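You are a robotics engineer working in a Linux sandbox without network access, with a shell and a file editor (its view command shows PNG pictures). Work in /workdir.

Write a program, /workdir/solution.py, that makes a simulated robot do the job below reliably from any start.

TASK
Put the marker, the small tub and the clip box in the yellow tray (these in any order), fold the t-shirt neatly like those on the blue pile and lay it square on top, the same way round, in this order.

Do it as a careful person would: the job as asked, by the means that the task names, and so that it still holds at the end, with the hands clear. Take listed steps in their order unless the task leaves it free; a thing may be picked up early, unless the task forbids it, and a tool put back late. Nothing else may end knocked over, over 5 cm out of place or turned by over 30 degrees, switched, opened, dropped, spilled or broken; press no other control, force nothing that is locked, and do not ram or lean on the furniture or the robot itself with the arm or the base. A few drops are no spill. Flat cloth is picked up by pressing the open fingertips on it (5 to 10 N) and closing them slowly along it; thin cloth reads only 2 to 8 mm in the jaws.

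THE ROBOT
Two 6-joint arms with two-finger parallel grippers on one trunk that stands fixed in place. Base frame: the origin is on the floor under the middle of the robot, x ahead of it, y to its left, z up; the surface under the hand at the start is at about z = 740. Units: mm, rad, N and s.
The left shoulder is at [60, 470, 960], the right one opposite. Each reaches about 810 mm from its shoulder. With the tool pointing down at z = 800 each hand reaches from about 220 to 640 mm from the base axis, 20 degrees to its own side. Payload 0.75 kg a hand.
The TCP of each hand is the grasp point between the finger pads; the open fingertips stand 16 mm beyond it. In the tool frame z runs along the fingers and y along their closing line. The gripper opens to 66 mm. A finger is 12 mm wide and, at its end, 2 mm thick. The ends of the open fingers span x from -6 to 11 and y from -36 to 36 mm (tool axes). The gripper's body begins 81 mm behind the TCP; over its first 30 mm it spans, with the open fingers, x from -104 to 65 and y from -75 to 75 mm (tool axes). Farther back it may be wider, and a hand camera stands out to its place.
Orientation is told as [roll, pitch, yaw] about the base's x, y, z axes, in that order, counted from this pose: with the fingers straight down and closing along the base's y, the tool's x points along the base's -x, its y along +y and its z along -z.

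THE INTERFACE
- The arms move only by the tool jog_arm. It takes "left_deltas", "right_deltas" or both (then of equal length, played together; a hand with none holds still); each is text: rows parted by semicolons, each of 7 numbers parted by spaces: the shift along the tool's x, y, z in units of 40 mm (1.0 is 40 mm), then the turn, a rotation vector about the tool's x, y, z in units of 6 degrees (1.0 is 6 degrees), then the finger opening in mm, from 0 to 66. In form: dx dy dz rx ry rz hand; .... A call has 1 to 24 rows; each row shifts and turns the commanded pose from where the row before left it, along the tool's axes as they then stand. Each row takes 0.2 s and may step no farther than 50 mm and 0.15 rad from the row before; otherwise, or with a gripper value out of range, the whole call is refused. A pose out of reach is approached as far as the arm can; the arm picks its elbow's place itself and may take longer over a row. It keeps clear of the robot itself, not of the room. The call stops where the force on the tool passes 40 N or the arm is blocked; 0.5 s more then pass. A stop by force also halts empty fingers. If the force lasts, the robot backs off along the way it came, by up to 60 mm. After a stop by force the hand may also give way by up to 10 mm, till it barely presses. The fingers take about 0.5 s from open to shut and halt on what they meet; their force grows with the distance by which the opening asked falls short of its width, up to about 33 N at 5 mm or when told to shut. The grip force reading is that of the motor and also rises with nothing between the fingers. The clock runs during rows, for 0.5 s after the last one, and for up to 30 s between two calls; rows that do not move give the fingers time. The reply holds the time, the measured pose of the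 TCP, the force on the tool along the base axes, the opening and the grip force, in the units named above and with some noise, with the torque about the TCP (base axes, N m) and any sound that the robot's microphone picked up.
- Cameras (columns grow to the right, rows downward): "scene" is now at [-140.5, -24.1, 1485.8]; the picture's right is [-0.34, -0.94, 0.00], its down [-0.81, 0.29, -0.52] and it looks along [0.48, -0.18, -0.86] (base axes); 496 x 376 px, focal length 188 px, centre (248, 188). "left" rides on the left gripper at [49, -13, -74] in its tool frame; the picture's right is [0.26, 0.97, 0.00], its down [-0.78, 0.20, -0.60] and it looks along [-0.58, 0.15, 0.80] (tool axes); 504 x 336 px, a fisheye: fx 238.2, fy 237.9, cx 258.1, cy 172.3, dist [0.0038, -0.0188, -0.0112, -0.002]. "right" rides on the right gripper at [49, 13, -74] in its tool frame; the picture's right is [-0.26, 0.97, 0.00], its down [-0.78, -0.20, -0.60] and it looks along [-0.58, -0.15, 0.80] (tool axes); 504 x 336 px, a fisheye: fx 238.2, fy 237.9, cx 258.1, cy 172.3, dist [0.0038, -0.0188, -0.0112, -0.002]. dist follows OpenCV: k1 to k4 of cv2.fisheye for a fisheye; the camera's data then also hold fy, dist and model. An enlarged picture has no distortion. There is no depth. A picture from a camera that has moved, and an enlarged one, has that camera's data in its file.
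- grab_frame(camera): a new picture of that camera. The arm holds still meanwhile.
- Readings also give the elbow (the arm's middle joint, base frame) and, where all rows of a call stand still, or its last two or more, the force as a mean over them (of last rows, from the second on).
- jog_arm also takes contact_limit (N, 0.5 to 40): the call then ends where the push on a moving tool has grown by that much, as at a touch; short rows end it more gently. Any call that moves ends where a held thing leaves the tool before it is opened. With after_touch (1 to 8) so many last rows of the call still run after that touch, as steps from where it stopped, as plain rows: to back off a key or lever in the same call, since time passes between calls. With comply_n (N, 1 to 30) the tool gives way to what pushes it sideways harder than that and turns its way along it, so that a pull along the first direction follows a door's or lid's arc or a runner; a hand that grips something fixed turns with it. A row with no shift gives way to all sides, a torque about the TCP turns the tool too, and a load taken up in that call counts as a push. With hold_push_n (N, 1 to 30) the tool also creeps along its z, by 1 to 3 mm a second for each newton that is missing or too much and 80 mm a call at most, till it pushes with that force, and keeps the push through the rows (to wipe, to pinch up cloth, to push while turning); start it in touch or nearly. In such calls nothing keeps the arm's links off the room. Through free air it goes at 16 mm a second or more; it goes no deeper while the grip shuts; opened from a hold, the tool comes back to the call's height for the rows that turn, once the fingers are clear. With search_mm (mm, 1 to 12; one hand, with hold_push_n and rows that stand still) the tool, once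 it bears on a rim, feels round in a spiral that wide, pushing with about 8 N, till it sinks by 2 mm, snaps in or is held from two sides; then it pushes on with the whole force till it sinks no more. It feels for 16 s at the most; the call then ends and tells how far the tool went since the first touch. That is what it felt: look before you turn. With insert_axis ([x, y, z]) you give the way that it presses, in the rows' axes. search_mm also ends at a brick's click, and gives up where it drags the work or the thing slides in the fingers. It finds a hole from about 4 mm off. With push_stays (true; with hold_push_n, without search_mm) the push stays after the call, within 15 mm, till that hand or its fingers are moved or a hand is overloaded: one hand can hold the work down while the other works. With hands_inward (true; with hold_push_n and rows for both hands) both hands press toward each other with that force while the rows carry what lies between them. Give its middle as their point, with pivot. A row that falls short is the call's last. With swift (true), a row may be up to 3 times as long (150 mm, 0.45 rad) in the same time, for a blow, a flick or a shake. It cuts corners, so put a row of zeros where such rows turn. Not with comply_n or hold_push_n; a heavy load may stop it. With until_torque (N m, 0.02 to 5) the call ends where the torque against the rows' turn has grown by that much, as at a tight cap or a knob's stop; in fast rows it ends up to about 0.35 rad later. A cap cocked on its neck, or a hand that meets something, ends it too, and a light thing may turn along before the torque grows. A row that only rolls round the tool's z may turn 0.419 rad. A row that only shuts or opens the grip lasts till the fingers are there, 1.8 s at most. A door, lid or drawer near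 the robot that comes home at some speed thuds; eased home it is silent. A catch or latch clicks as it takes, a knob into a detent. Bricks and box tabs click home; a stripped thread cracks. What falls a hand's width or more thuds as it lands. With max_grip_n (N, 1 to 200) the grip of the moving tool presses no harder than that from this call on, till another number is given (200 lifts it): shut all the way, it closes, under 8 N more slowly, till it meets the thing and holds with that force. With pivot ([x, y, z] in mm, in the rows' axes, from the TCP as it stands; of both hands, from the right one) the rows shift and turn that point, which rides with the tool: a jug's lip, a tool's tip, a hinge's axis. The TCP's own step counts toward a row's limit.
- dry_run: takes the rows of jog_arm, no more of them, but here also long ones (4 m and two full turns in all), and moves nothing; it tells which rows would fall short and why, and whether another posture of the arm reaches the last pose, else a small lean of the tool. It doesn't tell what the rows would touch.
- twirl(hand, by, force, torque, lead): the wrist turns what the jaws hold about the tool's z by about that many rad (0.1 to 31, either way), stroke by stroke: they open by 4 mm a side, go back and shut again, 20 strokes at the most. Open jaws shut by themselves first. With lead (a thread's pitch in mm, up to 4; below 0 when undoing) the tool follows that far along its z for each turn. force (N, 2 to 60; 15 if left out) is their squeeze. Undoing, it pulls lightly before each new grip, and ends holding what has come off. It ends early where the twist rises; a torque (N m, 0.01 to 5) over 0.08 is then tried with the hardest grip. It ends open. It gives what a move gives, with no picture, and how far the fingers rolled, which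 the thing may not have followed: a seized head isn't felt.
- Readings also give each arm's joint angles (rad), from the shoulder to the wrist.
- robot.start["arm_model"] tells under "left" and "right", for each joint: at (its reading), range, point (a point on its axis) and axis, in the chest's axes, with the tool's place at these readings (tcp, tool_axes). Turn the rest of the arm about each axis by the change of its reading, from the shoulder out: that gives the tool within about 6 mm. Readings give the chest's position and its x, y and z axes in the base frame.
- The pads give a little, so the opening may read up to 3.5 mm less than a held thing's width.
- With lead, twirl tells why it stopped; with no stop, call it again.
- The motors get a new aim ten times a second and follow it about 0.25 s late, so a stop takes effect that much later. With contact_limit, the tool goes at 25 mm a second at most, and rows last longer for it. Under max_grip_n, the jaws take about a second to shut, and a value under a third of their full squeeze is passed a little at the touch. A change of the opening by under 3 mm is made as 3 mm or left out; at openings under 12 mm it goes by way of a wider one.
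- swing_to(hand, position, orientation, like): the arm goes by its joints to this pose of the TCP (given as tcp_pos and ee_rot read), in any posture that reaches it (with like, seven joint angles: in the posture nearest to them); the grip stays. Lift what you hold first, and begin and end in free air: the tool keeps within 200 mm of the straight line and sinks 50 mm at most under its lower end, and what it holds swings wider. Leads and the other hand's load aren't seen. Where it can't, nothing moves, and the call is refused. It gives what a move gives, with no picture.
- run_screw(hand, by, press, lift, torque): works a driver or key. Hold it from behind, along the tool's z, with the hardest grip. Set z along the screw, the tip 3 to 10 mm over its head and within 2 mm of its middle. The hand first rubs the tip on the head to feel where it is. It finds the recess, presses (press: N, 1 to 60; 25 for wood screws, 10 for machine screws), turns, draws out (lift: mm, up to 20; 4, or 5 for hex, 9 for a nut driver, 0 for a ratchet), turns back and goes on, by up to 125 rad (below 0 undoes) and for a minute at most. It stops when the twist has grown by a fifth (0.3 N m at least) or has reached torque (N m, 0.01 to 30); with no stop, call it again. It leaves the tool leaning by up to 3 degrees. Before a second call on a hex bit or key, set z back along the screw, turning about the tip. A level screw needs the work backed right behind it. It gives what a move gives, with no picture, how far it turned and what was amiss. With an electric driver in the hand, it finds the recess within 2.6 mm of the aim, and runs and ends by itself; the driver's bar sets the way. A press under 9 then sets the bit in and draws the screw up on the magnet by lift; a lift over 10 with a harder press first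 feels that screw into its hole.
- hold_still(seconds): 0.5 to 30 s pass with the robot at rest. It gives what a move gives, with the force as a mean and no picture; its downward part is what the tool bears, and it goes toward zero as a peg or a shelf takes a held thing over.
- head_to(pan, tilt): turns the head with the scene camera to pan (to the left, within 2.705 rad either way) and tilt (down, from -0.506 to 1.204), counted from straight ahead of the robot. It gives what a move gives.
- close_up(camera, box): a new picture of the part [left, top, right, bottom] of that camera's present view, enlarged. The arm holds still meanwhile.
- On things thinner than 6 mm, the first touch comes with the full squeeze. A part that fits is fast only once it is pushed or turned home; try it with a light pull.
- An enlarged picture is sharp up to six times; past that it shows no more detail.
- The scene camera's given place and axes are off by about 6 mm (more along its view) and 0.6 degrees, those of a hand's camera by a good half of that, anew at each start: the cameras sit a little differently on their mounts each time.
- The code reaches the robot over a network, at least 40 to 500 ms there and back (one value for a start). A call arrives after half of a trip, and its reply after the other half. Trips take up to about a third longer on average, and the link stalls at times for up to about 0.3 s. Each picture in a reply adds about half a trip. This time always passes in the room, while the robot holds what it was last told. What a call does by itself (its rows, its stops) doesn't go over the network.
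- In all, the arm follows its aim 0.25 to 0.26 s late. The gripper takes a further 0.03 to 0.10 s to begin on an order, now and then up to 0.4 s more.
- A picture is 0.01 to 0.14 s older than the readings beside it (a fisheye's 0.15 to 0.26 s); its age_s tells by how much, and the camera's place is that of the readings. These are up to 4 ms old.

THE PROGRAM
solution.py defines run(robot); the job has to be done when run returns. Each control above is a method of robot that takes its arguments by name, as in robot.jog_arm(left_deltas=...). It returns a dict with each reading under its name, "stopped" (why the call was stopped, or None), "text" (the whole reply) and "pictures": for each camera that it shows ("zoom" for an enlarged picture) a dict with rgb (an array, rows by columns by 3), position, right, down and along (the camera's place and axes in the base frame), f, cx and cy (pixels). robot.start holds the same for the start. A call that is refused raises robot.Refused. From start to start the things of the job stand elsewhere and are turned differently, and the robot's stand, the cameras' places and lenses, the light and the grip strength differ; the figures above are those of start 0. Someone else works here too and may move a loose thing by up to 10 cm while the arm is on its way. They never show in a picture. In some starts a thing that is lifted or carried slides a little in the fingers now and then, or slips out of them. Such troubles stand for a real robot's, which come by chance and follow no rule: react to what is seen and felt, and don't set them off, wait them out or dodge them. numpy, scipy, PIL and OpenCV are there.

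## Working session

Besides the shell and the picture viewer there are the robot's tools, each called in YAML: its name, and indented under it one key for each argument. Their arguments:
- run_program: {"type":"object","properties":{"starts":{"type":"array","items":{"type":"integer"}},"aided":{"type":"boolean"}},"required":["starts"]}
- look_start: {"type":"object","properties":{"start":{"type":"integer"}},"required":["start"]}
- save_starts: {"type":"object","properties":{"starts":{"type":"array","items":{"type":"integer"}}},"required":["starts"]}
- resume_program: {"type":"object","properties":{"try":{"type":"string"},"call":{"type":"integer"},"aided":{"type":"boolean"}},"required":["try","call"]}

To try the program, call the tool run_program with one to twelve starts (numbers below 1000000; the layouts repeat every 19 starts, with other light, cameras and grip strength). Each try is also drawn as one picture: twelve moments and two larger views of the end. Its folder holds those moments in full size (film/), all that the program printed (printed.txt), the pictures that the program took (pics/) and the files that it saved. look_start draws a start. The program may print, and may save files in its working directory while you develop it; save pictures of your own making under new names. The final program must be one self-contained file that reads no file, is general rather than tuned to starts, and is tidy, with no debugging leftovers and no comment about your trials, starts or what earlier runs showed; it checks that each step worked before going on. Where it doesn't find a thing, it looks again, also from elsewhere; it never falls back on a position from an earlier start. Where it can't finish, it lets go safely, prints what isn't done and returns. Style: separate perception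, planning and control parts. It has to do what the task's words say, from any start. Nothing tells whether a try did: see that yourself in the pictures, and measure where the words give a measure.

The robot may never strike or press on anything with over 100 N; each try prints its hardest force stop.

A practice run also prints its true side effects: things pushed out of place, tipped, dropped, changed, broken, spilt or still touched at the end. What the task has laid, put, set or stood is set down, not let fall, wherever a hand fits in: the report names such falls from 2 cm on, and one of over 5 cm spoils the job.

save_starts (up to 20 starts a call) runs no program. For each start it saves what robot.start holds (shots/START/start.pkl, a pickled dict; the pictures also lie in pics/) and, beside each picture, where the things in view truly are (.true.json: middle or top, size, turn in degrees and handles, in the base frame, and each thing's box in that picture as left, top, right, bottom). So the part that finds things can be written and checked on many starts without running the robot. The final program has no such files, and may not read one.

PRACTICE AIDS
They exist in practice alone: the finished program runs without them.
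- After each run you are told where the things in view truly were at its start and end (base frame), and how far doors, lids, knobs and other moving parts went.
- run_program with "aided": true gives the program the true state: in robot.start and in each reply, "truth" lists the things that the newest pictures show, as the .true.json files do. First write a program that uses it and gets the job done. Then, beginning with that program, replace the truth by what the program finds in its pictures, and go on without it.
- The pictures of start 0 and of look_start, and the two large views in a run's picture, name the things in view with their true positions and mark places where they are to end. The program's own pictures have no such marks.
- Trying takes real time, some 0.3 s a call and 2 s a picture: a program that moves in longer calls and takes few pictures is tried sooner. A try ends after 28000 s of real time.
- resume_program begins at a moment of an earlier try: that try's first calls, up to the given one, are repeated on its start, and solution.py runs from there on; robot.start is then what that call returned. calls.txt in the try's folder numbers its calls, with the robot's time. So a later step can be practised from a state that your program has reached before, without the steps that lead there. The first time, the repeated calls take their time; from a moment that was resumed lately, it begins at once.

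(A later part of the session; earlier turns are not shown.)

```bash
cd /workdir; cat p/b2_cloth.py p/c_plan.py p/c2_shirt.py p/d_ctl.py
```

```text
# ---------------------------------------------------------------- perception: cloth

class Frame:
    """Places on a garment: u runs across it to the left, v from the collar's tips down to the hem."""

    def __init__(self, origin, angle):
        self.origin, self.angle = np.asarray(origin, float), angle
        self.axes = np.array([toward(angle + 90), -toward(angle)])

    def place(self, uv):
        return self.origin + np.asarray(uv, float) @ self.axes

    def local(self, xy):
        return (np.asarray(xy, float)[..., :2] - self.origin) @ self.axes.T


def edge_points(*lines):
    """Points along lines of (u, v) corners that run round the cloth with u growing at the collar,
    and the directions into the cloth."""
    points, inward = [], []
    for line in lines:
        for a, b in zip(np.array(line, float), np.array(line[1:], float)):
            count = max(int(norm(b - a) / 6), 1)
            points += list(a + np.outer(np.arange(count) + 0.5, b - a) / count)
            inward += [unit(vec(a[1] - b[1], b[0] - a[0]))] * count
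    return np.array(points), np.array(inward)


def mirrored(line):
    return [(-u, v) for u, v in line[::-1]]


class Cloth:
    """The outline of blue cloth in a view from above."""

    def __init__(self, grid, rgb, ignore=False):
        self.grid, self.rgb = grid, rgb
        on_table = (grid.xy[..., 0] > TABLE_FRONT + 3) & ~np.asarray(ignore)
        parts = blobs(is_blue(rgb) & on_table, 2000)
        if not parts:
            raise Failure('the t-shirt is not to be seen')
        self.mask = ndimage.binary_fill_holes(parts[0])
        self.bare = is_table(rgb) & on_table & ~self.mask
        self.depth = grid.step * (ndimage.distance_transform_edt(self.mask) - ndimage.distance_transform_edt(~self.mask)
                                  - self.mask + 0.5)

    def read(self, image, xy):
        return ndimage.map_coordinates(image, np.moveaxis(self.grid.cell(xy), -1, 0)[::-1], float, order=1, mode='nearest')

    def inside(self, xy):
        """How far inside the outline the points lie."""
        return self.read(self.depth, np.atleast_2d(xy))

    def find(self, edge, angles, near=None, within=150.0):
        """The frame in which the edge fits the outline best, and the share of the edge that fits."""
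        points, inward = edge
        middle = points.mean(0)
        coarse = 3 * self.grid.step
        sign = cv2.blur(self.mask.astype(np.float32) - self.bare, (5, 5))[::3, ::3]
        xy = self.grid.xy[::3, ::3]
        allowed = True if near is None else norm(xy - near.place(middle)) < within
        half = int(norm(points - middle).max() / coarse) + 5
        best = (-np.inf,)
        for angle in angles:
            kernel, axes = np.zeros((2 * half + 1,) * 2, np.float32), Frame((0, 0), angle).axes
            for side in (1, -1):
                cells = np.round(half - (points - middle + 7 * side * inward) @ axes / coarse).astype(int)
                np.add.at(kernel, tuple(cells.T), side)
            score = np.where(allowed, cv2.filter2D(sign, -1, kernel, borderType=cv2.BORDER_CONSTANT), -np.inf)
            cell = np.unravel_index(np.argmax(score), score.shape)
            best = max(best, (score[cell], *xy[cell], angle))

        def frame(values):
            return Frame(values[:2] - middle @ Frame((0, 0), values[2]).axes, values[2])

        rough = vec(*best[1:])
        seen = self.read(self.bare | self.mask, frame(rough).place(points - 12 * inward)) > 0.5
        fitted = frame(least_squares(lambda values: np.r_[self.inside(frame(values).place(points)) * seen, (values - rough) / 10],
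                                     rough, loss='cauchy', f_scale=2.5, diff_step=1e-4).x)
        return fitted, np.mean(seen & (abs(self.inside(fitted.place(points))) < 5))

# ---------------------------------------------------------------- planning: tool poses

WRIST_REACH = 592.0
UPRIGHT = np.zeros(2)
LEANS = np.arange(-60.0, 130.0, 0.25)


def tool_axes(yaw, tilt):
    """tilt is the direction in which the fingers point away from straight down, as long as the angle."""
    return spin(vec(tilt[1], -tilt[0], 0)) @ spin(vec(0, 0, yaw)) @ TOOL_DOWN


def nearest_tilt(hand, tip, wanted, way):
    """The tilt that the arm allows, changed from the wanted one along way, and by how much even that is beyond it."""
    tilts = wanted + np.outer(LEANS, way)
    angles = np.radians(norm(tilts)) + 1e-9
    fingers = np.c_[np.radians(tilts) * (np.sin(angles) / angles)[:, None], -np.cos(angles)]
    distance, shoulder, forearm = arm_angles(hand, tip - (WRIST_TO_TCP + TCP_TO_TIP) * fingers)
    outward = toward(azimuth(hand, tip))
    bend = np.subtract(*(np.arctan2(v[:, :2] @ outward, -v[:, 2]) for v in (forearm, fingers)))
    steepest = 45 + 0.5 * max(tip[2] - TABLE - 20, 0)
    beyond = (np.maximum(distance - WRIST_REACH, 0) + 200 * np.maximum(shoulder - 1.17, 0)
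              + 100 * np.maximum(bend - 2.0, 0) + 10 * np.maximum(norm(tilts) - steepest, 0))
    best = np.argmin(beyond + 20 * np.maximum(0.6 - bend, 0) + 0.1 * abs(LEANS))
    return tilts[best], beyond[best]


def tool_pose(hand, tip, yaw, tilt=UPRIGHT):
    """Tool axes for the fingertips at tip, leaning outward as far as the reach needs it."""
    return tool_axes(yaw, nearest_tilt(hand, tip, tilt, toward(azimuth(hand, tip)))[0])


def level_tilt(hand, tip, yaw, lean=0.0):
    """The tilt about the closing line, which keeps both fingertips level, and by how much it is beyond the arm."""
    way = toward(yaw) * (1 if toward(yaw) @ toward(azimuth(hand, tip)) > 0 else -1)
    return nearest_tilt(hand, tip, lean * way, way)


SHIRT_LENGTH = 681.0
HALF_HEM = 245.0
TOP_HALF, HEM_HALF = 140.0, 129.0
COLLAR_LINE = [(0, 23), (45, 17), (77, 0), (86, 17)]
NECK = edge_points(mirrored(COLLAR_LINE + [(206, 62)]), COLLAR_LINE + [(170, 48)])
FOLDED_NECK = edge_points(mirrored(COLLAR_LINE + [(125, 31)]), COLLAR_LINE + [(125, 31)])
FAR_HEM = edge_points([(100, SHIRT_LENGTH), (-170, SHIRT_LENGTH)], [(-HALF_HEM + 3, 600), (-HALF_HEM + 10, 400)])
FAR_FOLD_HEM = edge_points([(100, SHIRT_LENGTH), (-HEM_HALF, SHIRT_LENGTH), (-HEM_HALF - 5, 400)])

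# ---------------------------------------------------------------- control

class Arm:
    """What one hand aims at, and the command that was last sent for it."""

    def __init__(self, hand):
        self.hand = hand
        self.tip, self.axes, self.yaw, self.tilt = None, None, 0.0, UPRIGHT
        self.opening = OPEN
        self.sent = None
        self.trim = (np.zeros(3), np.eye(3))


class Body:
    """Moves the hands to true places and takes pictures with true cameras."""

    ROW_TIME = 0.2
    HEAD = (-0.15, 0.85)

    def __init__(self, robot):
        self.robot, self.state = robot, robot.start
        self.calibration = Calibration()
        self.arms = {hand: Arm(hand) for hand in HANDS}
        self.scene = None
        for hand in HANDS:
            self.adopt(hand)

    # readings

    def reading(self, hand):
        axes = Rotation.from_euler('xyz', self.state[hand + '_ee_rot']).as_matrix() @ TOOL_DOWN
        return vec(*self.state[hand + '_tcp_pos']), axes

    def pose(self, hand):
        """The true fingertips and tool axes."""
        tcp, axes = self.reading(hand)
        matrix, shift = self.calibration.tool_error(hand, tcp, axes)
        return matrix @ (tcp + TCP_TO_TIP * axes[:, 2]) + shift, matrix @ axes

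    def tip(self, hand):
        return self.pose(hand)[0]

    def width(self, hand):
        return self.state[hand + '_gripper_width']

    # pictures

    def look(self, centre, radius):
        """An enlarged scene picture of the table round centre."""
        if self.scene is None:
            self.state = self.robot.head_to(pan=self.HEAD[0], tilt=self.HEAD[1])
            self.scene = Camera(self.robot.grab_frame(camera='scene')['pictures']['scene'])
        point = centre if len(centre) == 3 else at(centre)
        size = vec(*self.scene.rgb.shape[1::-1])
        half = np.minimum(self.scene.focal[0] * radius / self.scene.local(point)[2] * size / size[0], size / 2)
        middle = np.clip(self.scene.project(point), half, size - half)
        reply = self.robot.close_up(camera='scene', box=[int(v) for v in (*(middle - half), *(middle + half))])
        return Camera(reply['pictures']['zoom']).remounted(self.calibration.scene)

    def look_from(self, hand):
        camera = Camera(self.robot.grab_frame(camera=hand)['pictures'][hand]).remounted(self.calibration.mount[hand])
        return camera.carried(*self.calibration.tool_error(hand, *self.reading(hand)))

    # motion

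    def command(self, hand, tip, axes):
        """The pose to send, so that the soft arm comes to rest with its fingertips at tip."""
        tcp = tip - TCP_TO_TIP * axes[:, 2]
        matrix, shift = self.calibration.tool_error(hand, tcp, axes)
        sag = 0.02 * max(norm(tcp[:2] - SHOULDER[hand][:2]) - 280, 0)
        trim = self.arms[hand].trim
        return matrix.T @ (tcp - shift) + vec(0, 0, sag) + trim[0], trim[1] @ matrix.T @ axes

    def adopt(self, hand, turned=True):
        """Takes the place where the hand has got to as its aim and its command."""
        arm = self.arms[hand]
        tcp, axes = self.reading(hand)
        arm.tip, true_axes = self.pose(hand)
        arm.sent = (tcp, axes if turned else arm.sent[1])
        arm.trim = (np.zeros(3), np.eye(3) if turned else arm.trim[1])
        if turned:
            fingers = true_axes[:, 2]
            arm.axes, arm.tilt = true_axes, unit(fingers[:2]) * heading((-fingers[2], norm(fingers[:2])))
            arm.yaw += spin_of(tool_axes(arm.yaw, arm.tilt).T @ true_axes) @ vec(0, 0, -1)

    def send(self, rows, **options):
        """rows: for each hand a list of (tcp, axes, opening).  Tells whether all of them ran."""
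        for first in range(0, len(next(iter(rows.values()))), 24):
            texts, turning = {}, {}
            for hand, track in rows.items():
                arm, lines = self.arms[hand], []
                turning[hand] = norm(spin_of(arm.sent[1].T @ track[first:first + 24][-1][1])) > 2
                for tcp, axes, opening in track[first:first + 24]:
                    step = arm.sent[1].T @ (tcp - arm.sent[0]) / 40, spin_of(arm.sent[1].T @ axes) / 6
                    lines.append(' '.join(f'{v:.5f}' for v in (*step[0], *step[1], opening)))
                    arm.sent, arm.opening = (tcp, axes), opening
                texts[hand + '_deltas'] = ';'.join(lines)
            self.state = self.robot.jog_arm(**texts, **options)
            if self.state['stopped']:
                for hand in rows:
                    self.adopt(hand, turning[hand] or 'measured' in self.state['stopped'])
                return False
        return True

    def move(self, paths, speed=240.0, opening=None, **options):
        """paths: for each hand equally many way points (tip, yaw, tilt); yaw and tilt may be left out."""
        swift = speed > 245 and not options
        longest, widest = (145.0, 25.0) if swift else (48.0, 8.3)
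        rows = {hand: [] for hand in paths}
        for points in zip(*paths.values()):
            last = {hand: rows[hand][-1] if rows[hand] else self.arms[hand].sent for hand in paths}
            legs = {hand: self.leg(hand, last[hand], *point) for hand, point in zip(paths, points)}
            count = int(np.ceil(max(leg[0] for leg in legs.values()) / (speed * self.ROW_TIME) + 1e-6))
            while True:
                tracks = {hand: [leg[1](k / count) for k in range(1, count + 1)] for hand, leg in legs.items()}
                excess = 0.0
                for hand, track in tracks.items():
                    poses = [last[hand]] + track
                    for a, b in zip(poses, poses[1:]):
                        excess = max(excess, norm(b[0] - a[0]) / longest, norm(spin_of(a[1].T @ b[1])) / widest)
                if excess <= 1:
                    break
                if count > 200:
                    raise Failure('no smooth path for the hands')
                count = int(np.ceil(count * excess))
            for hand, track in tracks.items():
                rows[hand] += [(*pose, self.arms[hand].opening if opening is None else opening) for pose in track]
        return self.send(rows, **(dict(swift=True) if swift else options))

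    def leg(self, hand, last, tip, yaw=None, tilt=None):
        """Makes the way point the hand's aim; gives the way's length and the command along it."""
        arm = self.arms[hand]
        start = vec(*arm.tip, arm.yaw, *arm.tilt)
        end = vec(*tip, arm.yaw if yaw is None else yaw, *(arm.tilt if tilt is None else tilt))
        tcp, axes = self.command(hand, arm.tip, tool_pose(hand, arm.tip, arm.yaw, arm.tilt))
        leftover = last[0] - tcp, spin_of(last[1] @ axes.T)

        def along(part):
            now = start + (end - start) * part
            tcp, axes = self.command(hand, now[:3], tool_pose(hand, now[:3], now[3], now[4:]))
            return tcp + leftover[0] * (1 - part), spin(leftover[1] * (1 - part)) @ axes

        arm.tip, arm.yaw, arm.tilt = end[:3], end[3], end[4:]
        arm.axes = tool_pose(hand, arm.tip, arm.yaw, arm.tilt)
        return norm(end[:3] - start[:3]), along

    def shift(self, hands, by, **options):
        return self.move({hand: [(self.arms[hand].tip + by,)] for hand in hands}, **options)

    def settle(self, hands, within=3.0, tries=2):
        """Trims the commands until the hands stand where they aim."""
        for _ in range(tries):
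            off = []
            for hand in hands:
                arm = self.arms[hand]
                tip, axes = self.pose(hand)
                turn = spin_of(arm.axes @ axes.T)
                if norm(arm.tip - tip) > within or norm(turn) > 0.5 * within:
                    arm.trim = (limited(arm.trim[0] + arm.tip - tip, 30),
                                spin(limited(spin_of(spin(turn) @ arm.trim[1]), 4)))
                    off.append(hand)
            if not off:
                return
            self.shift(off, np.zeros(3))

    def resync(self, hands):
        """Pressing leaves the robot's own command at an unknown depth: sends the pose anew as a whole."""
        for hand in hands:
            tcp, axes = self.arms[hand].sent
            orientation = Rotation.from_matrix(axes @ TOOL_DOWN).as_euler('xyz')
            try:
                self.state = self.robot.swing_to(hand=hand, position=tcp.tolist(), orientation=orientation.tolist(),
                                                 like=self.state[hand + '_joint angles'])
            except self.robot.Refused as e:
                log('RESYNC REFUSED', hand, e)

    def swing(self, hand, tip, yaw):
        arm = self.arms[hand]
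        arm.tip, arm.yaw, arm.tilt, arm.trim = tip, yaw, UPRIGHT, (np.zeros(3), np.eye(3))
        arm.axes = tool_pose(hand, tip, yaw)
        arm.sent = self.command(hand, tip, arm.axes)
        orientation = Rotation.from_matrix(arm.sent[1] @ TOOL_DOWN).as_euler('xyz')
        self.state = self.robot.swing_to(hand=hand, position=arm.sent[0].tolist(), orientation=orientation.tolist())

    def fingers(self, hands, openings, **options):
        """Rows that stand still, one for each opening."""
        done = self.send({hand: [(*self.arms[hand].sent, float(w)) for w in openings] for hand in hands}, **options)
        if done and 'hold_push_n' in options:
            for hand in hands:
                self.adopt(hand, turned=False)
        return done

    # hands out of the way, calibration

    def park(self, hands=HANDS):
        self.move({hand: [(vec(340, 480 * SIDE[hand], 980), 0, UPRIGHT)] for hand in hands}, speed=600)

    def calibrate(self):
        stands = [(350, 400, 985, 0, 0), (550, 300, 985, 50, 0), (550, 300, 985, -70, 0), (570, 170, 985, -35, 25),
                  (330, 150, 985, -30, 0), (450, 300, 940, 0, -20), (650, 400, 965, 0, 20)]
        for hand in HANDS:
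            self.swing(hand, vec(130, 720 * SIDE[hand], 1070), 50 * SIDE[hand])
        views = [self.look((560, y), 380) for y in (300, -100, -480, -780)]
        shots = []
        for x, y, z, yaw, lean in stands:
            tips = {hand: vec(x, y * SIDE[hand], z) for hand in HANDS}
            self.move({hand: [(tip, yaw * SIDE[hand], lean * toward(azimuth(hand, tip)))] for hand, tip in tips.items()}, speed=400)
            self.fingers(HANDS, [OPEN] * 2)
            for hand in HANDS:
                camera = self.look_from(hand)
                shots.append((hand, *self.reading(hand), camera))
        solved = self.calibration.solve(views, shots)
        self.park()
        return solved
```

```bash
cd /workdir; cat p/x_dbg.py p/x_res.py p/x_lib.py p/x4.py
```

```text
import time, pickle, os
IDS={0: [354.1, 222.8, 1072.1, 329.2, -130.4, 1048.8], 1: [305.0, 737.0, 983.3, 329.9, -128.7, 998.6], 2: [450.2, 300.6, 998.9, 283.9, -59.3, 1045.0], 3: [367.2, 200.7, 1031.5, 277.9, -83.5, 1074.4], 4: [417.5, 282.0, 1011.6, 330.4, -127.6, 1036.7], 5: [369.7, 194.3, 1008.8, 335.3, -113.4, 996.2], 6: [356.6, 218.8, 1002.2, 281.6, -70.2, 1080.9], 7: [385.3, 249.2, 1050.6, 282.7, -64.9, 1040.4], 8: [260.1, 128.5, 1080.5, 341.7, -92.0, 995.2], 9: [378.4, 177.3, 1003.9, 341.7, -93.5, 1040.7], 10: [356.9, 217.4, 1002.0, 279.7, -76.4, 1082.1], 11: [301.1, 187.9, 1089.4, 337.8, -105.3, 1031.4], 12: [359.2, 214.0, 1019.8, 341.0, -95.0, 1002.4], 13: [307.2, 177.3, 1090.3, 282.4, -65.7, 1086.2], 14: [358.5, 216.1, 993.2, 344.2, -82.5, 996.6], 15: [362.2, 208.7, 1004.9, 335.0, -114.7, 1001.7], 16: [406.9, 212.5, 993.4, 343.2, -87.0, 1009.6], 17: [354.7, 221.9, 1019.4, 278.6, -80.2, 1084.8], 18: [300.9, 744.0, 1068.7, 333.3, -119.1, 985.3]}
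import builtins
_LOG=open('log.txt','w'); _T0=time.time(); _N=[0]
np.set_printoptions(precision=1,suppress=True,linewidth=200)
def log(*a): builtins.print(*a,file=_LOG,flush=True)
def start_id(robot):
    v=np.array(robot.start['left_tcp_pos']+robot.start['right_tcp_pos'])
    return min(IDS,key=lambda i:np.linalg.norm(v-IDS[i]))
_send=Body.send
def _logged(s,rows,**o):
    ok=_send(s,rows,**o); r=s.state
    ex=[k for k in r if 'reach' in k or 'sound' in k or 'short' in k]
    log(f"  #{s.robot.n} t={r['t']:.1f} r={time.time()-_T0:.0f} n={len(next(iter(rows.values())))}",{k:v for k,v in o.items()},*[f"{h[0].upper()}{s.tip(h).round()} e{(s.tip(h)-s.arms[h].tip).round()} a{spin_of(s.pose(h)[1]@s.arms[h].axes.T).round()} F{np.round(r[h+'_force'])} w{s.width(h)}" for h in rows],r['stopped'] or '',*[(k,r[k]) for k in ex])
    return ok
Body.send=_logged
class Spy:
    def __init__(s,r): s.r=r; s.truth=r.start.get('truth'); s.n=0
    def __getattr__(s,k):
        f=getattr(s.r,k)
        if k in('start','Refused'): return f
        def g(**kw):
            s.n+=1; o=f(**kw)
            if k in('grab_frame','close_up'): s.truth=o.get('truth')
            return o
        return g
_init=Body.__init__
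Body.__init__=lambda s,r:_init(s,Spy(r))
def truth(b,name,key='centre'):
    for t in b.robot.truth or []:
        if t['name']==name and key in t: return t
def save(name,obj):
    _N[0]+=1; fn=f'm{_N[0]:02d}_{name}'
    if isinstance(obj,np.ndarray): cv2.imwrite(fn+'.png',obj[:,:,::-1])
    else: pickle.dump(obj,open(fn+'.pkl','wb'))
def note(b,name):
    t=truth(b,'work t-shirt'); log('##',name,'call',b.robot.n,'t',b.state['t'],t and {k:v for k,v in t.items() if k not in('name','box')}); return t
def snap(b,name,p,r):
    c=b.look(vec(*p),r); save(name,c.rgb); return note(b,name)
WIDE=Map((170,940),(-640,440),1.5)
MID=Map((170,700),(-330,420),1.0)
def survey(b,name):
    cams=[b.look((500,y),420) for y in (-300,120)]
    img=WIDE.view(cams,TABLE+4); save('top_'+name,img); note(b,name); return img
def stage1(b):
    def see(name):
        b.look((480,200),450); return truth(b,name)
    T=see('yellow tray'); tr=vec(*T['centre'][:2]); ty=T['yaw']+90
    Q=spin(vec(0,0,ty))[:2,:2]
    for name,slot,z,op in (('small tub',(25,60),16,66),('clip box',(25,-45),6,66),('marker',(-38,0),4,45)):
        t=see(name)
        for k in range(3):
            p=vec(*t['centre'][:2])
            yaw=azimuth(LEFT,p) if name=='small tub' else wrap(t['yaw']+45,180)-45
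            tl=level_tilt(LEFT,at(p,z),yaw)[0]
            if k==0: b.move({LEFT:[(at(p,160),yaw,tl)]},speed=500,opening=op)
            b.move({LEFT:[(at(p,65),yaw,tl)]},opening=op); b.settle([LEFT])
            b.look_from(LEFT); t=truth(b,name) or t
            if norm(vec(*t['centre'][:2])-p)<4: break
            log('MOVED',name,p,t)
        b.move({LEFT:[(at(p,z),yaw)]},speed=100)
        b.fingers([LEFT],[0],max_grip_n=15)
        g=tr+Q@vec(*slot); y2=yaw if name=='small tub' else ty-90
        b.move({LEFT:[(at(p,120),),(at(g,120),y2,UPRIGHT),(at(g,z+22),y2)]}); b.settle([LEFT])
        b.move({LEFT:[(at(g,z-8),y2)]},speed=25,contact_limit=4)
        b.fingers([LEFT],[min(66,b.width(LEFT)+14)]*2)
        b.move({LEFT:[(at(g,130),),(vec(300,520,950),-20)]})
    p=tr+Q@vec(0,108)
    b.move({LEFT:[(at(p,90),ty),(at(p,50),ty)]},opening=30); b.settle([LEFT]); b.move({LEFT:[(at(p,10),ty)]})
    b.fingers([LEFT],[0],max_grip_n=200)
    b.move({LEFT:[(at((460,500),12),ty),(at((720,535),12),ty)]},speed=120); b.fingers([LEFT],[30,30])
    b.move({LEFT:[(at((700,535),120),ty)]},opening=40); log(see('yellow tray'))
    return p,ty
RESUME={131.3: ([0.2376, -0.2279, -0.1926, -1.0279, -3.6646, -1.7367], {'left': [-0.3596, -0.0114, 0.2299, 0.4162, -0.7876, 0.5739, -0.0816, 1.8494, -0.1094], 'right': [-0.0397, -0.0369, 0.1084, -0.364, -1.3319, -2.4945, -4.7372, -0.9364, 1.2384]}, {'left': [0.1851, -0.0769, -0.0506, 0.4583, 1.3612, 2.1221], 'right': [-0.0658, -0.298, -0.261, 3.6755, 2.9028, -2.023]}, 0), 136.8: ([0.3437, 0.0175, 0.2852, 3.3441, 1.1203, 0.1234], {'left': [0.4244, -0.2314, 0.684, -0.9344, 0.0902, 1.9217, 4.1378, 1.7141, 1.3082], 'right': [0.0903, -0.2287, 0.5206, 0.1337, 0.9607, 0.8419, 5.4401, 0.0797, 1.1946]}, {'left': [0.3001, 0.0352, 0.0254, 3.7966, -0.9073, 5.1744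], 'right': [-0.3622, -0.1968, -0.091, -2.3038, 2.6881, 1.4594]}, 1), 139.5: ([0.0999, 0.0372, 0.1239, 1.0745, 4.7159, 4.8296], {'left': [0.3205, -0.0679, 0.067, -0.0717, 1.4461, -1.9382, 3.3563, -2.5866, -0.3682], 'right': [-1.1, -0.1575, 0.9089, 3.9704, -0.9474, -0.0355, 3.1007, -1.6074, 2.2167]}, {'left': [-0.2648, -0.0931, -0.1329, 3.34, -3.2056, -8.5187], 'right': [-0.0699, 0.1159, 0.1066, -2.1927, 1.5233, -5.3753]}, 2), 161.0: ([-0.4795, 0.023, 0.2194, -1.214, -2.7107, 0.8493], {'left': [1.0246, -0.0538, 0.0714, -3.145, -1.3159, 0.2669, -4.6246, 3.2434, 0.0819], 'right': [0.1675, 0.0049, 0.2356, -0.4863, -0.0682, -1.0338, 0.981, -1.2224, 1.7913]}, {'left': [0.1945, 0.2775, 0.1657, 0.6759, 3.4161, -3.5215], 'right': [0.1686, -0.1176, -0.1265, 2.8149, -1.4346, -8.8757]}, 0)}
def down_axis(b,H): return unit(sum(b.arms[h].axes.T@vec(0,0,-1) for h in H)).tolist()
def pinch(b,spots,op=56,push=10,hover=28,least=2.8,base=0,lean={}):
    """spots: hand -> (xy,yaw)"""
    H=list(spots)
    T={h:level_tilt(h,at(p,base),y,lean.get(h,0)) for h,(p,y) in spots.items()}; log('tilts',T)
    b.move({h:[(at(p,base+130),y,T[h][0])] for h,(p,y) in spots.items()},speed=500,opening=op)
    for attempt in range(3):
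        b.move({h:[(at(spots[h][0],base+hover),)] for h in H},opening=op); b.settle(H)
        b.move({h:[(at(spots[h][0],base+2),)] for h in H},speed=100)
        o=dict(hold_push_n=push,insert_axis=down_axis(b,H))
        for k in range(3):
            z=[b.tip(h)[2] for h in H]
            b.fingers(H,[op]*3,**o)
            if all(b.state[h+'_force'][2]>0.6*push or zz-b.tip(h)[2]<1.5 for h,zz in zip(H,z)): break
        b.fingers(H,[0,0],**o)
        b.shift(H,vec(0,0,55),speed=80); b.resync(H)
        log('PINCH',[(h,b.width(h),b.state[h+'_finger_force']) for h in H])
        H=[h for h in H if b.width(h)<least]
        if not H or attempt==2: break
        op=66; push=12
        b.fingers(H,[op]*2)
def letgo(b,H=HANDS,op=40):
    b.fingers(H,[op]*2)
    b.move({h:[(b.arms[h].tip+vec(0,0,40),),(b.arms[h].tip-b.arms[h].axes[:,2]*vec(40,40,0)+vec(0,0,130),)] for h in H},speed=240)
def two(pts,y0,sp,yl=0,yr=0):
    return {LEFT:[(vec(x,y0+sp/2,TABLE+z),yl,UPRIGHT) for x,z in pts],RIGHT:[(vec(x,y0-sp/2,TABLE+z),yr,UPRIGHT) for x,z in pts]}
def pair(rows,yl=0,yr=0):
    return {LEFT:[(vec(r[0],r[1],TABLE+r[2]),yl) for r in rows],RIGHT:[(vec(r[3],r[4],TABLE+r[5]),yr) for r in rows]}
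def cloth(b,name,ignore=None):
    return Cloth(WIDE,survey(b,name),WIDE.xy[...,1]<-600 if ignore is None else ignore)
def find(c,edge,angles=range(60,121,3),**k):
    fr,s=c.find(edge,angles,**k); log('FIND',fr.origin,round(fr.angle,1),round(s,2)); return fr
def release(b,op=40,press=False):
    if press:
        o=dict(hold_push_n=4,insert_axis=down_axis(b,HANDS))
        b.fingers(HANDS,[0]*4,**o); b.fingers(HANDS,[20,35,50,60],**o)
    else: b.fingers(HANDS,[op]*2)
    b.move({h:[(b.arms[h].tip+vec(0,0,45),),(b.arms[h].tip+vec(0,0,130)-40*b.arms[h].axes[:,2]*vec(1,1,0),)] for h in HANDS},speed=300)
def piles(b):
    P=sorted([t for t in b.robot.truth or [] if t['name'].startswith('folded')],key=lambda t:-t['centre'][2])
    log('PILE',[(t['centre'],t['yaw']) for t in P]); return P
def pile_frame(b,where):
    c=b.look(where,300); save('zoom_pile',dict(cam=c.__dict__,truth=b.robot.truth)); P=piles(b)
    if not P:
        b.move({RIGHT:[(at(vec(*where)-vec(60,0),300),0,UPRIGHT)]},speed=500); b.look_from(RIGHT); P=piles(b)
    return Frame(P[0]['centre'][:2],P[0]['yaw']+90)
def close_view(b,name,centre,z):
    c=b.look(centre,330); save('mid_'+name,MID.view([c],TABLE+z)); save('zoom_'+name,dict(cam=c.__dict__,truth=b.robot.truth)); note(b,name)

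def reach_yaw(h,p,yaw,base=0):
    for d in sorted(range(-60,61,5),key=abs):
        if level_tilt(h,at(p,base)+vec(*toward(azimuth(h,p))*8,0),yaw+d)[1]<0.5: return yaw+d
    return yaw
def resume(b,robot):
    r=RESUME.get(round(robot.start['t'],1))
    if r:
        c=b.calibration; c.scene=vec(*r[0]); c.arm={h:vec(*r[1][h]) for h in HANDS}; c.mount={h:vec(*r[2][h]) for h in HANDS}
        for h in HANDS:
            b.adopt(h); b.arms[h].opening=40
        b.park(); b.resync(HANDS)
        return r[3]
STARTS=[0,2,6,7,9,10]
PARK=Map((200,760),(-80,560),1.0)
FIN=Map((170,700),(-420,140),1.0)
def top(b,name,grid,centre,z,r=380):
    c=b.look(centre,r); img=grid.view([c],TABLE+z); save('mid_'+name,img); save('zoom_'+name,dict(cam=c.__dict__,truth=b.robot.truth)); note(b,name); return img
def spread(b):
    pinch(b,{LEFT:((420,-8),-50),RIGHT:((334,-403),-23)},hover=35,least=1.5)
    sp=535; y0=-80
    p=two([(480,680)],y0,sp); p[LEFT].insert(0,(vec(430,40,950),-50)); p[RIGHT].insert(0,(vec(350,-400,950),0))
    b.move(p,speed=400)
    b.move(two([(300,560),(205,540),(215,260),(300,100)],y0,sp))
    b.move(pair([(740,180,100,720,-335,70),(750,180,35,742,-335,20)]))
    letgo(b); b.park(); return cloth(b,'B1')
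def edge_along(grid,img,frame,us,vs):
    """first v at which bare table turns into cloth"""
    blue,bare=is_blue(img),is_table(img); out=[]
    for u in us:
        cells=grid.cell(frame.place(np.c_[np.full(len(vs),u),vs]))[:,::-1].T
        B,T=(ndimage.map_coordinates(m.astype(float),cells,order=0)>0.5 for m in (blue,bare))
        k=np.argmax(B)
        if B.any() and k>8 and T[max(k-25,0):k].any() and B[k:k+6].all(): out.append((u,vs[k]))
    return np.array(out)
def run(robot):
    b=Body(robot); k=resume(b,robot)
    if k is None:
        k=STARTS.index(start_id(robot))
        log('cal',b.calibrate(),time.time()-_T0); c=b.calibration
        save('cal',(c.scene,c.arm,c.mount))
        stage1(b); b.park(); note(b,'ready'); c=spread(b)
    else: c=cloth(b,'B1')
    U=190; mode=k%3
    log('VARIANT',U,mode)
    neck=find(c,NECK,range(75,136,3))
    V=17+(U-86)*45/120+8
    sign={LEFT:-1,RIGHT:1}
    P={h:neck.place((sign[h]*U,V)) for h in HANDS}
    yaw={h:reach_yaw(h,P[h],neck.angle-90+22*sign[h]) for h in HANDS}
    pinch(b,{h:(P[h],yaw[h]) for h in HANDS},least=1.2)
    def go(rows,half=U-3,**o):
        b.move({h:[(at(Frame(c,ang).place((sign[h]*half,0)),z),ang-neck.angle+yaw[h],-toward(ang)*pitch) for c,ang,z,pitch in rows] for h in HANDS},**o)
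    hang=SHIRT_LENGTH-V+45
    F=Frame((262,55+U),180); P=lambda v:F.place((0,v))
    m=neck.place((0,V))
    go([(m+vec(0,-30),neck.angle,100,0),((460,80),140,300,0),((420,130),175,560,0),((290,235),180,hang+45,0)],speed=220)
    b.fingers(HANDS,[0]*3); snap(b,'shang',(330,215,1050),400)
    go([(P(0),180,hang+25,0),(P(65),180,hang-30,0),(P(385),180,280,20)],speed=170)
    img=top(b,'half',PARK,(430,240),2)
    e=edge_along(PARK,img,F,range(-160,200,20),np.arange(-20,160)); log('HEM',e.tolist())
    near=e[abs(e[:,0]-140)<45] if len(e) else e
    hem=np.median(near[:,1]) if len(near) else np.median(e[:,1]) if len(e) else 40
    G=Frame(F.place((0,hem-37+3)),180); P=lambda v:G.place((0,v)); log('hem',hem)
    go([(P(300),180,260,25),(P(150),180,170,30),(P(V+15),180,70,30),(P(V-8),180,30,30),(P(V),180,12,30)],speed=150)
    b.fingers(HANDS,[25]*2)
    b.move({h:[(b.arms[h].tip-b.arms[h].axes[:,2]*40+vec(0,0,10),),(b.arms[h].tip-b.arms[h].axes[:,2]*60+vec(0,0,100),)] for h in HANDS},speed=200)
    b.park(); img=top(b,'cross',PARK,(450,240),5)
    e=edge_along(PARK,img,G,range(100,181,20),np.arange(470,250,-1)); log('FOLD',e.tolist())
    fold=np.median(e[:,1]) if len(e) else 360
    Av,psi=[(50,-250),(62,-168),(50,-270)][mode]
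    S={RIGHT:(Av,psi),LEFT:(fold-28,-360)}
    pinch(b,{h:(G.place((140,v)),180+p) for h,(v,p) in S.items()},op=62,least=1.5)
    mid=(Av+fold-28)/2
    def go2(rows,**o):
        b.move({h:[(at(Frame(c,ang).place((0,S[h][0]-mid)),z),ang+S[h][1],UPRIGHT) for c,ang,z in rows] for h in HANDS},**o)
    m=G.place((140,mid))
    go2([(m+vec(0,30),200,300),((460,100),240,500),((450,40),290,560)],speed=200)
    Z=Frame(vec(430,-140)+toward(-10)*186,-10); P=lambda u:Z.place((u,mid+8)); ang=350
    go2([(P(115),ang,570)],speed=200); b.fingers(HANDS,[0]*3); snap(b,'hang',(*P(100),1000),400)
    go2([(P(105),ang,520),(P(70),ang,480),(P(-160),ang,262)],speed=160); snap(b,'rev',(*P(0),850),350)
    go2([(P(-90),ang,240),(P(50),ang,150),(P(125),ang,60),(P(143),ang,22)],speed=150); snap(b,'laid',(*P(0),780),300)
    release(b,45); b.park(); top(b,'final',FIN,(430,-140),15,300)
```

```bash
cd /workdir; ls runs runs/017* runs/018* ; ls runs/017*/* | head -60; cat meas.py ms.py mock.py; cat p/x3.py
```

```text
runs:
002_start1
003_start0
004_start0
005_start0
005_start5
005_start8
006_start0
006_start2
006_start3
006_start4
006_start6
006_start7
007_start0
007_start10
007_start11
007_start12
007_start2
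007_start3
007_start4
007_start6
007_start7
007_start9
008_start0
008_start3
008_start5
008_start8
009_start0
009_start2
009_start3
009_start4
009_start6
009_start7
010_start0
010_start2
010_start3
010_start4
010_start6
010_start7
011_start0
011_start2
011_start3
011_start4
011_start6
011_start7
011_start8
011_start9
012_start0
012_start2
012_start3
012_start4
012_start6
012_start7
013_start0
013_start2
013_start3
013_start4
013_start6
013_start7
014_start0
014_start10
014_start11
014_start12
014_start13
014_start16
014_start2
014_start3
014_start4
014_start6
014_start7
014_start9
015_start0
015_start10
015_start2
015_start6
015_start7
015_start9
016_start0
017_start10
018_start7

runs/017_start10:
calls.txt
film
film.png
log.txt
m01_top_B1.png
m02_shang.png
m03_mid_half.png
m04_zoom_half.pkl
m05_mid_cross.png
m06_zoom_cross.pkl
m07_hang.png
m08_rev.png
m09_laid.png
m10_mid_final.png
m11_zoom_final.pkl
pics
printed.txt
solution.py

runs/018_start7:
calls.txt
film
film.png
log.txt
m01_top_B1.png
m02_shang.png
m03_mid_half.png
m04_zoom_half.pkl
m05_mid_cross.png
m06_zoom_cross.pkl
m07_hang.png
m08_rev.png
m09_laid.png
m10_mid_final.png
m11_zoom_final.pkl
pics
printed.txt
solution.py
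runs/017_start10/calls.txt
runs/017_start10/film.png
runs/017_start10/log.txt
runs/017_start10/m01_top_B1.png
runs/017_start10/m02_shang.png
runs/017_start10/m03_mid_half.png
runs/017_start10/m04_zoom_half.pkl
runs/017_start10/m05_mid_cross.png
runs/017_start10/m06_zoom_cross.pkl
runs/017_start10/m07_hang.png
runs/017_start10/m08_rev.png
runs/017_start10/m09_laid.png
runs/017_start10/m10_mid_final.png
runs/017_start10/m11_zoom_final.pkl
runs/017_start10/printed.txt
runs/017_start10/solution.py

runs/017_start10/film:
00_0s.png
01_18s.png
02_34s.png
03_59s.png
04_78s.png
05_96s.png
06_115s.png
07_141s.png
08_166s.png
09_194s.png
10_228s.png
11_255s.png

runs/017_start10/pics:
131_scene.json
131_scene.png
132_zoom.json
132_zoom.png
133_zoom.json
133_zoom.png
148_zoom.json
148_zoom.png
151_zoom.json
151_zoom.png
157_zoom.json
157_zoom.png
174_zoom.json
174_zoom.png
176_zoom.json
176_zoom.png
178_zoom.json
178_zoom.png
183_zoom.json
183_zoom.png
import sys,glob,pickle,cv2,re,numpy as np
from viz import sheet
g={}
for f in 'a_base b_see b2_cloth'.split(): exec(open(f'p/{f}.py').read(),g)
globals().update(g)
def cam(f):
    d=pickle.load(open(f,'rb')); c=object.__new__(Camera); c.__dict__.update(d['cam']); return c,d['truth']
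def framed(c,fr,z,U=(230,-230),V=(-70,440),s=1.):
    uv=np.stack(np.meshgrid(np.arange(U[0],U[1],-s),np.arange(V[0],V[1],s)),-1)
    xy=fr.place(uv); px=c.project(np.dstack([xy,np.full(xy.shape[:2],z)])).astype(np.float32)-.5
    return cv2.remap(c.rgb,px,None,cv2.INTER_CUBIC)[:,:,::-1].copy()
def box(im,U=(230,-230),V=(-70,440),s=1.):
    o=im.copy()
    for d,col in ((0,(0,255,0)),(25,(0,0,255)),(-25,(0,0,255))):
        cv2.rectangle(o,(int((U[0]-143-d)/s),int((-d-V[0])/s)),(int((U[0]+143+d)/s),int((372+d-V[0])/s)),col,1)
    return cv2.addWeighted(o,.6,im,.4,0)
import sys,glob,cv2,re,numpy as np
from viz import sheet
# ms.py RUN pattern[,pattern] cols [out] [starts]
ds=sorted(glob.glob(f'runs/{sys.argv[1]}*'),key=lambda d:int(re.findall(r'start(\d+)',d)[0]))
if len(sys.argv)>5: ds=[d for d in ds if re.findall(r'start(\d+)',d)[0] in sys.argv[5].split(',')]
cols=int(sys.argv[3]); ims=[];lab=[]
for d in ds:
    fs=sorted(f for p in sys.argv[2].split(',') for f in glob.glob(f'{d}/**/m??_*{p}*.png',recursive=True))
    for f in fs:
        im=cv2.imread(f)
        if 'top_' in f and im.shape[:2]==(514,720):
            o=im.copy()
            for x in range(200,940,100): r=int((940-x)/1.5); cv2.line(o,(0,r),(720,r),(0,0,255),1); cv2.putText(im,str(x),(0,r-2),0,.5,(0,0,255),1)
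            for y in range(-600,440,100): r=int((440-y)/1.5); cv2.line(o,(r,0),(r,514),(0,0,255),1); cv2.putText(im,str(y),(r+2,14),0,.5,(0,0,255),1)
            im=cv2.addWeighted(o,.2,im,.8,0)
        s=1500/cols/im.shape[1]; ims.append(cv2.resize(im,None,fx=s,fy=s,interpolation=cv2.INTER_AREA if s<1 else cv2.INTER_CUBIC)); lab.append(re.findall(r'start(\d+)',d)[0]+' '+f.split('/')[-1][1:-4])
cv2.imwrite(sys.argv[4] if len(sys.argv)>4 else 'tmp/a.png',sheet(ims,cols,lab))
import sys,os,pickle,json,runpy,numpy as np,glob,cv2
from scipy.spatial.transform import Rotation as Rot
from viz import load
R0=np.diag([-1.,1,-1])
class Refused(Exception): pass
class Mock:
    Refused=Refused
    def __init__(s,st):
        s.start=pickle.load(open(f'/workdir/shots/{st}/start.pkl','rb')); s.truth=json.load(open(f'/workdir/shots/{st}/pics/000_scene.true.json'))['things']; s.start['truth']=s.truth
        s.p={h:np.array(s.start[h+'_tcp_pos']) for h in('left','right')}; s.R={h:Rot.from_euler('xyz',s.start[h+'_ee_rot']).as_matrix()@R0 for h in s.p}; s.w={h:66 for h in s.p}; s.t=0
        s.z=[load(f) for f in sorted(glob.glob('/workdir/runs/008_start0/pics/*zoom.png'))]; s.k=0; s.j6={h:None for h in s.p}
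    def rep(s):
        r=dict(s.start,stopped=None,t=s.t,pictures={})
        for h in s.p: r.update({h+'_tcp_pos':list(s.p[h]),h+'_ee_rot':list(Rot.from_matrix(s.R[h]@R0).as_euler('xyz')),h+'_gripper_width':max(s.w[h],5),h+'_finger_force':33 if s.w[h]<4 else 0})
        return r
    def jog_arm(s,swift=False,**k):
        for h in s.p:
            if h+'_deltas' not in k: continue
            rows=np.array([[float(x) for x in r.split()] for r in k[h+'_deltas'].split(';')]); assert len(rows)<=24
            worst=(0,); bad=None
            for r in rows:
                m=3 if swift else 1
                assert np.linalg.norm(r[:3])*40<=50*m and np.linalg.norm(r[3:6])*np.radians(6)<=.15*m and 0<=r[6]<=66,r
                s.p[h]=s.p[h]+s.R[h]@r[:3]*40; s.R[h]=s.R[h]@Rot.from_rotvec(r[3:6]*np.radians(6)).as_matrix(); s.w[h]=r[6]
                d=np.linalg.norm(s.p[h]-200*s.R[h][:,2]-[60,470 if h=='left' else -470,960])
                sh=np.array([60,470 if h=='left' else -470,960.]); J=G['joint_axes'](h,s.p[h],s.R[h]); a5=J[4][0]
                j6=np.degrees(np.arctan2(np.cross(a5,s.R[h][:,1])@s.R[h][:,2],a5@s.R[h][:,1]))
                if s.j6[h] is not None: j6=s.j6[h]+(j6-s.j6[h]+180)%360-180
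                s.j6[h]=j6; j5=np.degrees(np.arccos(np.clip(J[3][0]@s.R[h][:,2],-1,1))); j4=np.degrees(np.arccos(np.clip(a5@J[1][0],-1,1)))
                if abs(j6)>168 or j5<12 or j5>124 or j4>100: bad=(round(j4),round(j5),round(j6),s.p[h].round().tolist())
                worst=max(worst,(d,tuple(s.p[h].round().tolist())))
            if bad: print('JOINT',h,bad,'t',round(s.t))
            if worst[0]>603: print('REACH',h,worst[1],round(worst[0]),'t',round(s.t))
        s.t+=.2*len(rows)+.7; return s.rep()
    def swing_to(s,hand,position,orientation,like=None): s.j6[hand]=s.j6[hand] if like else None; s.p[hand]=np.array(position); s.R[hand]=Rot.from_euler('xyz',orientation).as_matrix()@R0; return s.rep()
    def head_to(s,**k): return s.rep()
    def hold_still(s,**k): return s.rep()
    def grab_frame(s,camera): return dict(pictures={camera:load('/workdir/runs/003_start0/pics/010_scene.png') if camera=='scene' else s.start['pictures'][camera]},truth=s.truth)
    def close_up(s,camera,box): s.k+=1; return dict(pictures={'zoom':s.z[(s.k-1)%4]},truth=s.truth)
os.makedirs('tmp/mock',exist_ok=True); os.chdir('tmp/mock')
for st in sys.argv[1:]:
    g={'__name__':'sol'}; exec(compile(open('/workdir/solution.py').read(),'/workdir/solution.py','exec'),g); g['Calibration'].solve=lambda *a:True
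    exec(open('/workdir/fake.py').read(),g)
    G=g; m=Mock(int(st)); g['run'](m); print(st,'ok',round(m.t))
STARTS=[0,2,3,4,6,7,9,10,11,12,13,16]
def strip(b):
    pinch(b,{LEFT:((420,-8),-50),RIGHT:((334,-403),-23)},hover=35,least=1.5)
    sp=535; y0=-80
    p=two([(480,680)],y0,sp); p[LEFT].insert(0,(vec(430,40,950),-50)); p[RIGHT].insert(0,(vec(350,-400,950),0))
    b.move(p,speed=400)
    b.move(two([(300,560),(205,540),(215,260),(300,100)],y0,sp))
    b.move(pair([(720,200,100,620,-310,70),(735,200,25,660,-305,20)]))
    letgo(b); b.park(); c=cloth(b,'B1')
    neck=find(c,NECK); hem=find(c,FAR_HEM)
    pinch(b,{LEFT:(neck.place((-TOP_HALF,64)),neck.angle-180),RIGHT:(hem.place((-HEM_HALF,655)),hem.angle-180)})
    y0=-222; sp=605
    p=two([(480,200)],y0+110,sp,-90,-90); q=two([(215,400),(215,250),(300,110),(505,60),(553,15)],y0,sp,-90,-90)
    p={h:p[h]+q[h] for h in HANDS}; p[RIGHT][-1][0][0]-=8
    b.move(p)
    release(b); b.park(); c=cloth(b,'far')
    neck=find(c,FOLDED_NECK); hem=find(c,FAR_FOLD_HEM)
    P={LEFT:neck.place((TOP_HALF,64)),RIGHT:hem.place((HEM_HALF,655))}
    pinch(b,{LEFT:(P[LEFT],neck.angle-180),RIGHT:(P[RIGHT],hem.angle-180)})
    top=220; d=unit(P[LEFT]-P[RIGHT]); m=(P[LEFT]+P[RIGHT])/2; a=toward(heading(d)-90)
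    b.move({h:[(at(m+SIDE[h]*d*300+a*x,z),) for x,z in ((40,80),(top-25,top))] for h in HANDS},speed=200)
    b.move({h:[(at(m+SIDE[h]*d*300+a*x,z),) for x,z in ((70,90),(5,15))] for h in HANDS},speed=150)
    release(b); b.park(); return cloth(b,'near')
def drag(b,pile,goal):
    for attempt in range(3):
        grip=(0,25); p=pile.place(grip); yaw=azimuth(RIGHT,p) if attempt==0 else 20; tl=level_tilt(RIGHT,at(p,39),yaw)[0]
        b.move({RIGHT:[(at(p,170),yaw,tl)]},speed=500,opening=66); b.move({RIGHT:[(at(p,65),)]}); b.settle([RIGHT])
        b.move({RIGHT:[(at(p,38),)]},speed=100)
        b.fingers([RIGHT],[66]*4,hold_push_n=8,insert_axis=down_axis(b,[RIGHT]))
        z=b.arms[RIGHT].tip[2]-TABLE; turn=goal.angle-pile.angle
        b.move({RIGHT:[(at(goal.place(grip),z),yaw+turn,spin(vec(0,0,turn))[:2,:2]@tl)]},speed=120,hold_push_n=8,insert_axis=down_axis(b,[RIGHT]))
        b.adopt(RIGHT,turned=False); b.shift([RIGHT],vec(0,0,120)); b.move({RIGHT:[(vec(250,-650,1000),-20,UPRIGHT)]},speed=500)
        pile=pile_frame(b,goal.origin)
        if norm(pile.origin-goal.origin)<22 and abs(pile.angle)<8: break
    b.park(); return pile
def run(robot):
    k=STARTS.index(start_id(robot))
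    U=[108,128][k%2]; press=k//2%2; slack=[35,20,5][k//4]; V=85
    log('VARIANT',U,press,slack)
    b=Body(robot); log('cal',b.calibrate(),time.time()-_T0); c=b.calibration
    save('cal',(c.scene,c.arm,c.mount))
    home=pile_frame(b,(560,-740))
    stage1(b); b.park(); aside=drag(b,home,Frame((home.origin[0],-785),0)); note(b,'ready')
    c=strip(b)
    neck=find(c,FOLDED_NECK); half=U-slack/2; hang=SHIRT_LENGTH-V-10
    def grasp(neck,psi,**o):
        pinch(b,{h:(neck.place((SIDE[h]*U,V)),neck.angle+psi[h]) for h in HANDS},op=60,least=4.4,**o)
    def go(rows,psi,**o):
        b.move({h:[(at(Frame(c,ang).place((SIDE[h]*half,0)),z),ang+psi[h],UPRIGHT) for c,ang,z in rows] for h in HANDS},**o)
    def zlay(fold,ang,base,psi,name,top=378):
        a=toward(ang); hem=SHIRT_LENGTH-15-top
        go([(fold+a*(hem+10),ang,base+hang+20)],psi,speed=200); b.fingers(HANDS,[0]*3)
        snap(b,name+'hang',(*(fold+a*hem),1050),400)
        go([(fold+a*(hem+10),ang,base+hang),(fold+a*(hem-25),ang,base+hang-30),(fold-a*0,ang,base+hang-hem-10)],psi,speed=160)
        snap(b,name+'half',(*(fold+a*150),900),400)
        L=top-V-5
        go([(fold+a*50,ang,base+L-25),(fold+a*(L-90),ang,base+130),(fold+a*(L-10),ang,base+50),(fold+a*L,ang,base+28)],psi,speed=160)
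        snap(b,name+'laid',(*(fold+a*200),800),330)
        release(b,50,press); b.park()
    psi={LEFT:-141,RIGHT:-39}
    grasp(neck,psi,lean={LEFT:20})
    m=neck.place((0,V))
    go([(m+vec(0,-15),neck.angle,70),((420,-20),80,200),((420,-60),55,360),((410,-30),20,520),((380,40),0,hang+40),((250,205),0,hang+35)],psi,speed=200)
    b.fingers(HANDS,[0]*3); snap(b,'parkhang',(250,205,1050),400)
    go([((250,205),0,hang+5),((285,205),0,hang-30),((420,205),0,hang-170),((235,205),0,hang-350)],psi,speed=160)
    snap(b,'parkhalf',(330,205,900),400)
    go([((270,205),0,hang-380),((410,205),0,110),((480,205),0,50),((490,205),0,22)],psi,speed=160)
    snap(b,'parklaid',(400,205,800),330)
    release(b,50,press); b.park()
    close_view(b,'parked',(400,190),15)
    pile=drag(b,aside,Frame((392,-112),0))
    c=cloth(b,'both',Frame(pile.origin,pile.angle).local(WIDE.xy)[...,0]<165)
    neck=find(c,FOLDED_NECK,range(-30,31,3))
    psi={LEFT:-50,RIGHT:50}
    grasp(neck,psi)
    m=neck.place((0,V))
    go([(m-vec(10,0),neck.angle,70),(m-vec(170,0),0,250),((380,190),0,400),((330,150),0,580),((400,60),0,660)],psi,speed=200)
    zlay(pile.place((0,186)),pile.angle,39,psi,'final')
    close_view(b,'onpile',pile.origin,50); piles(b)
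    # push back
    def push(hand,pile,by):
        n=-pile.axes[0]; p=pile.place((143,0))-unit(by)*0+pile.axes[1]*(-(by@pile.axes[1])/(by@n)*120)
        yaw=pile.angle-90; tl=n*15
        b.move({hand:[(at(p-n*45,180),yaw,tl)]},speed=500,opening=66); b.move({hand:[(at(p-n*45,40),)]}); b.settle([hand])
        b.move({hand:[(at(p-n*45,9),)]},speed=100); b.settle([hand])
        b.move({hand:[(at(p,9),),(at(p+by,9),)]},speed=100)
        b.move({hand:[(at(p+by-n*30,15),),(at(p+by-n*50,180),)]}); b.park([hand])
    push(LEFT,pile,vec(30,-150))
    P=pile_frame(b,pile.origin+vec(30,-150)); close_view(b,'push1',P.origin,50)
    push(RIGHT,P,home.origin-P.origin)
    pile_frame(b,home.origin); snap(b,'end',(*home.origin,780),280)
```

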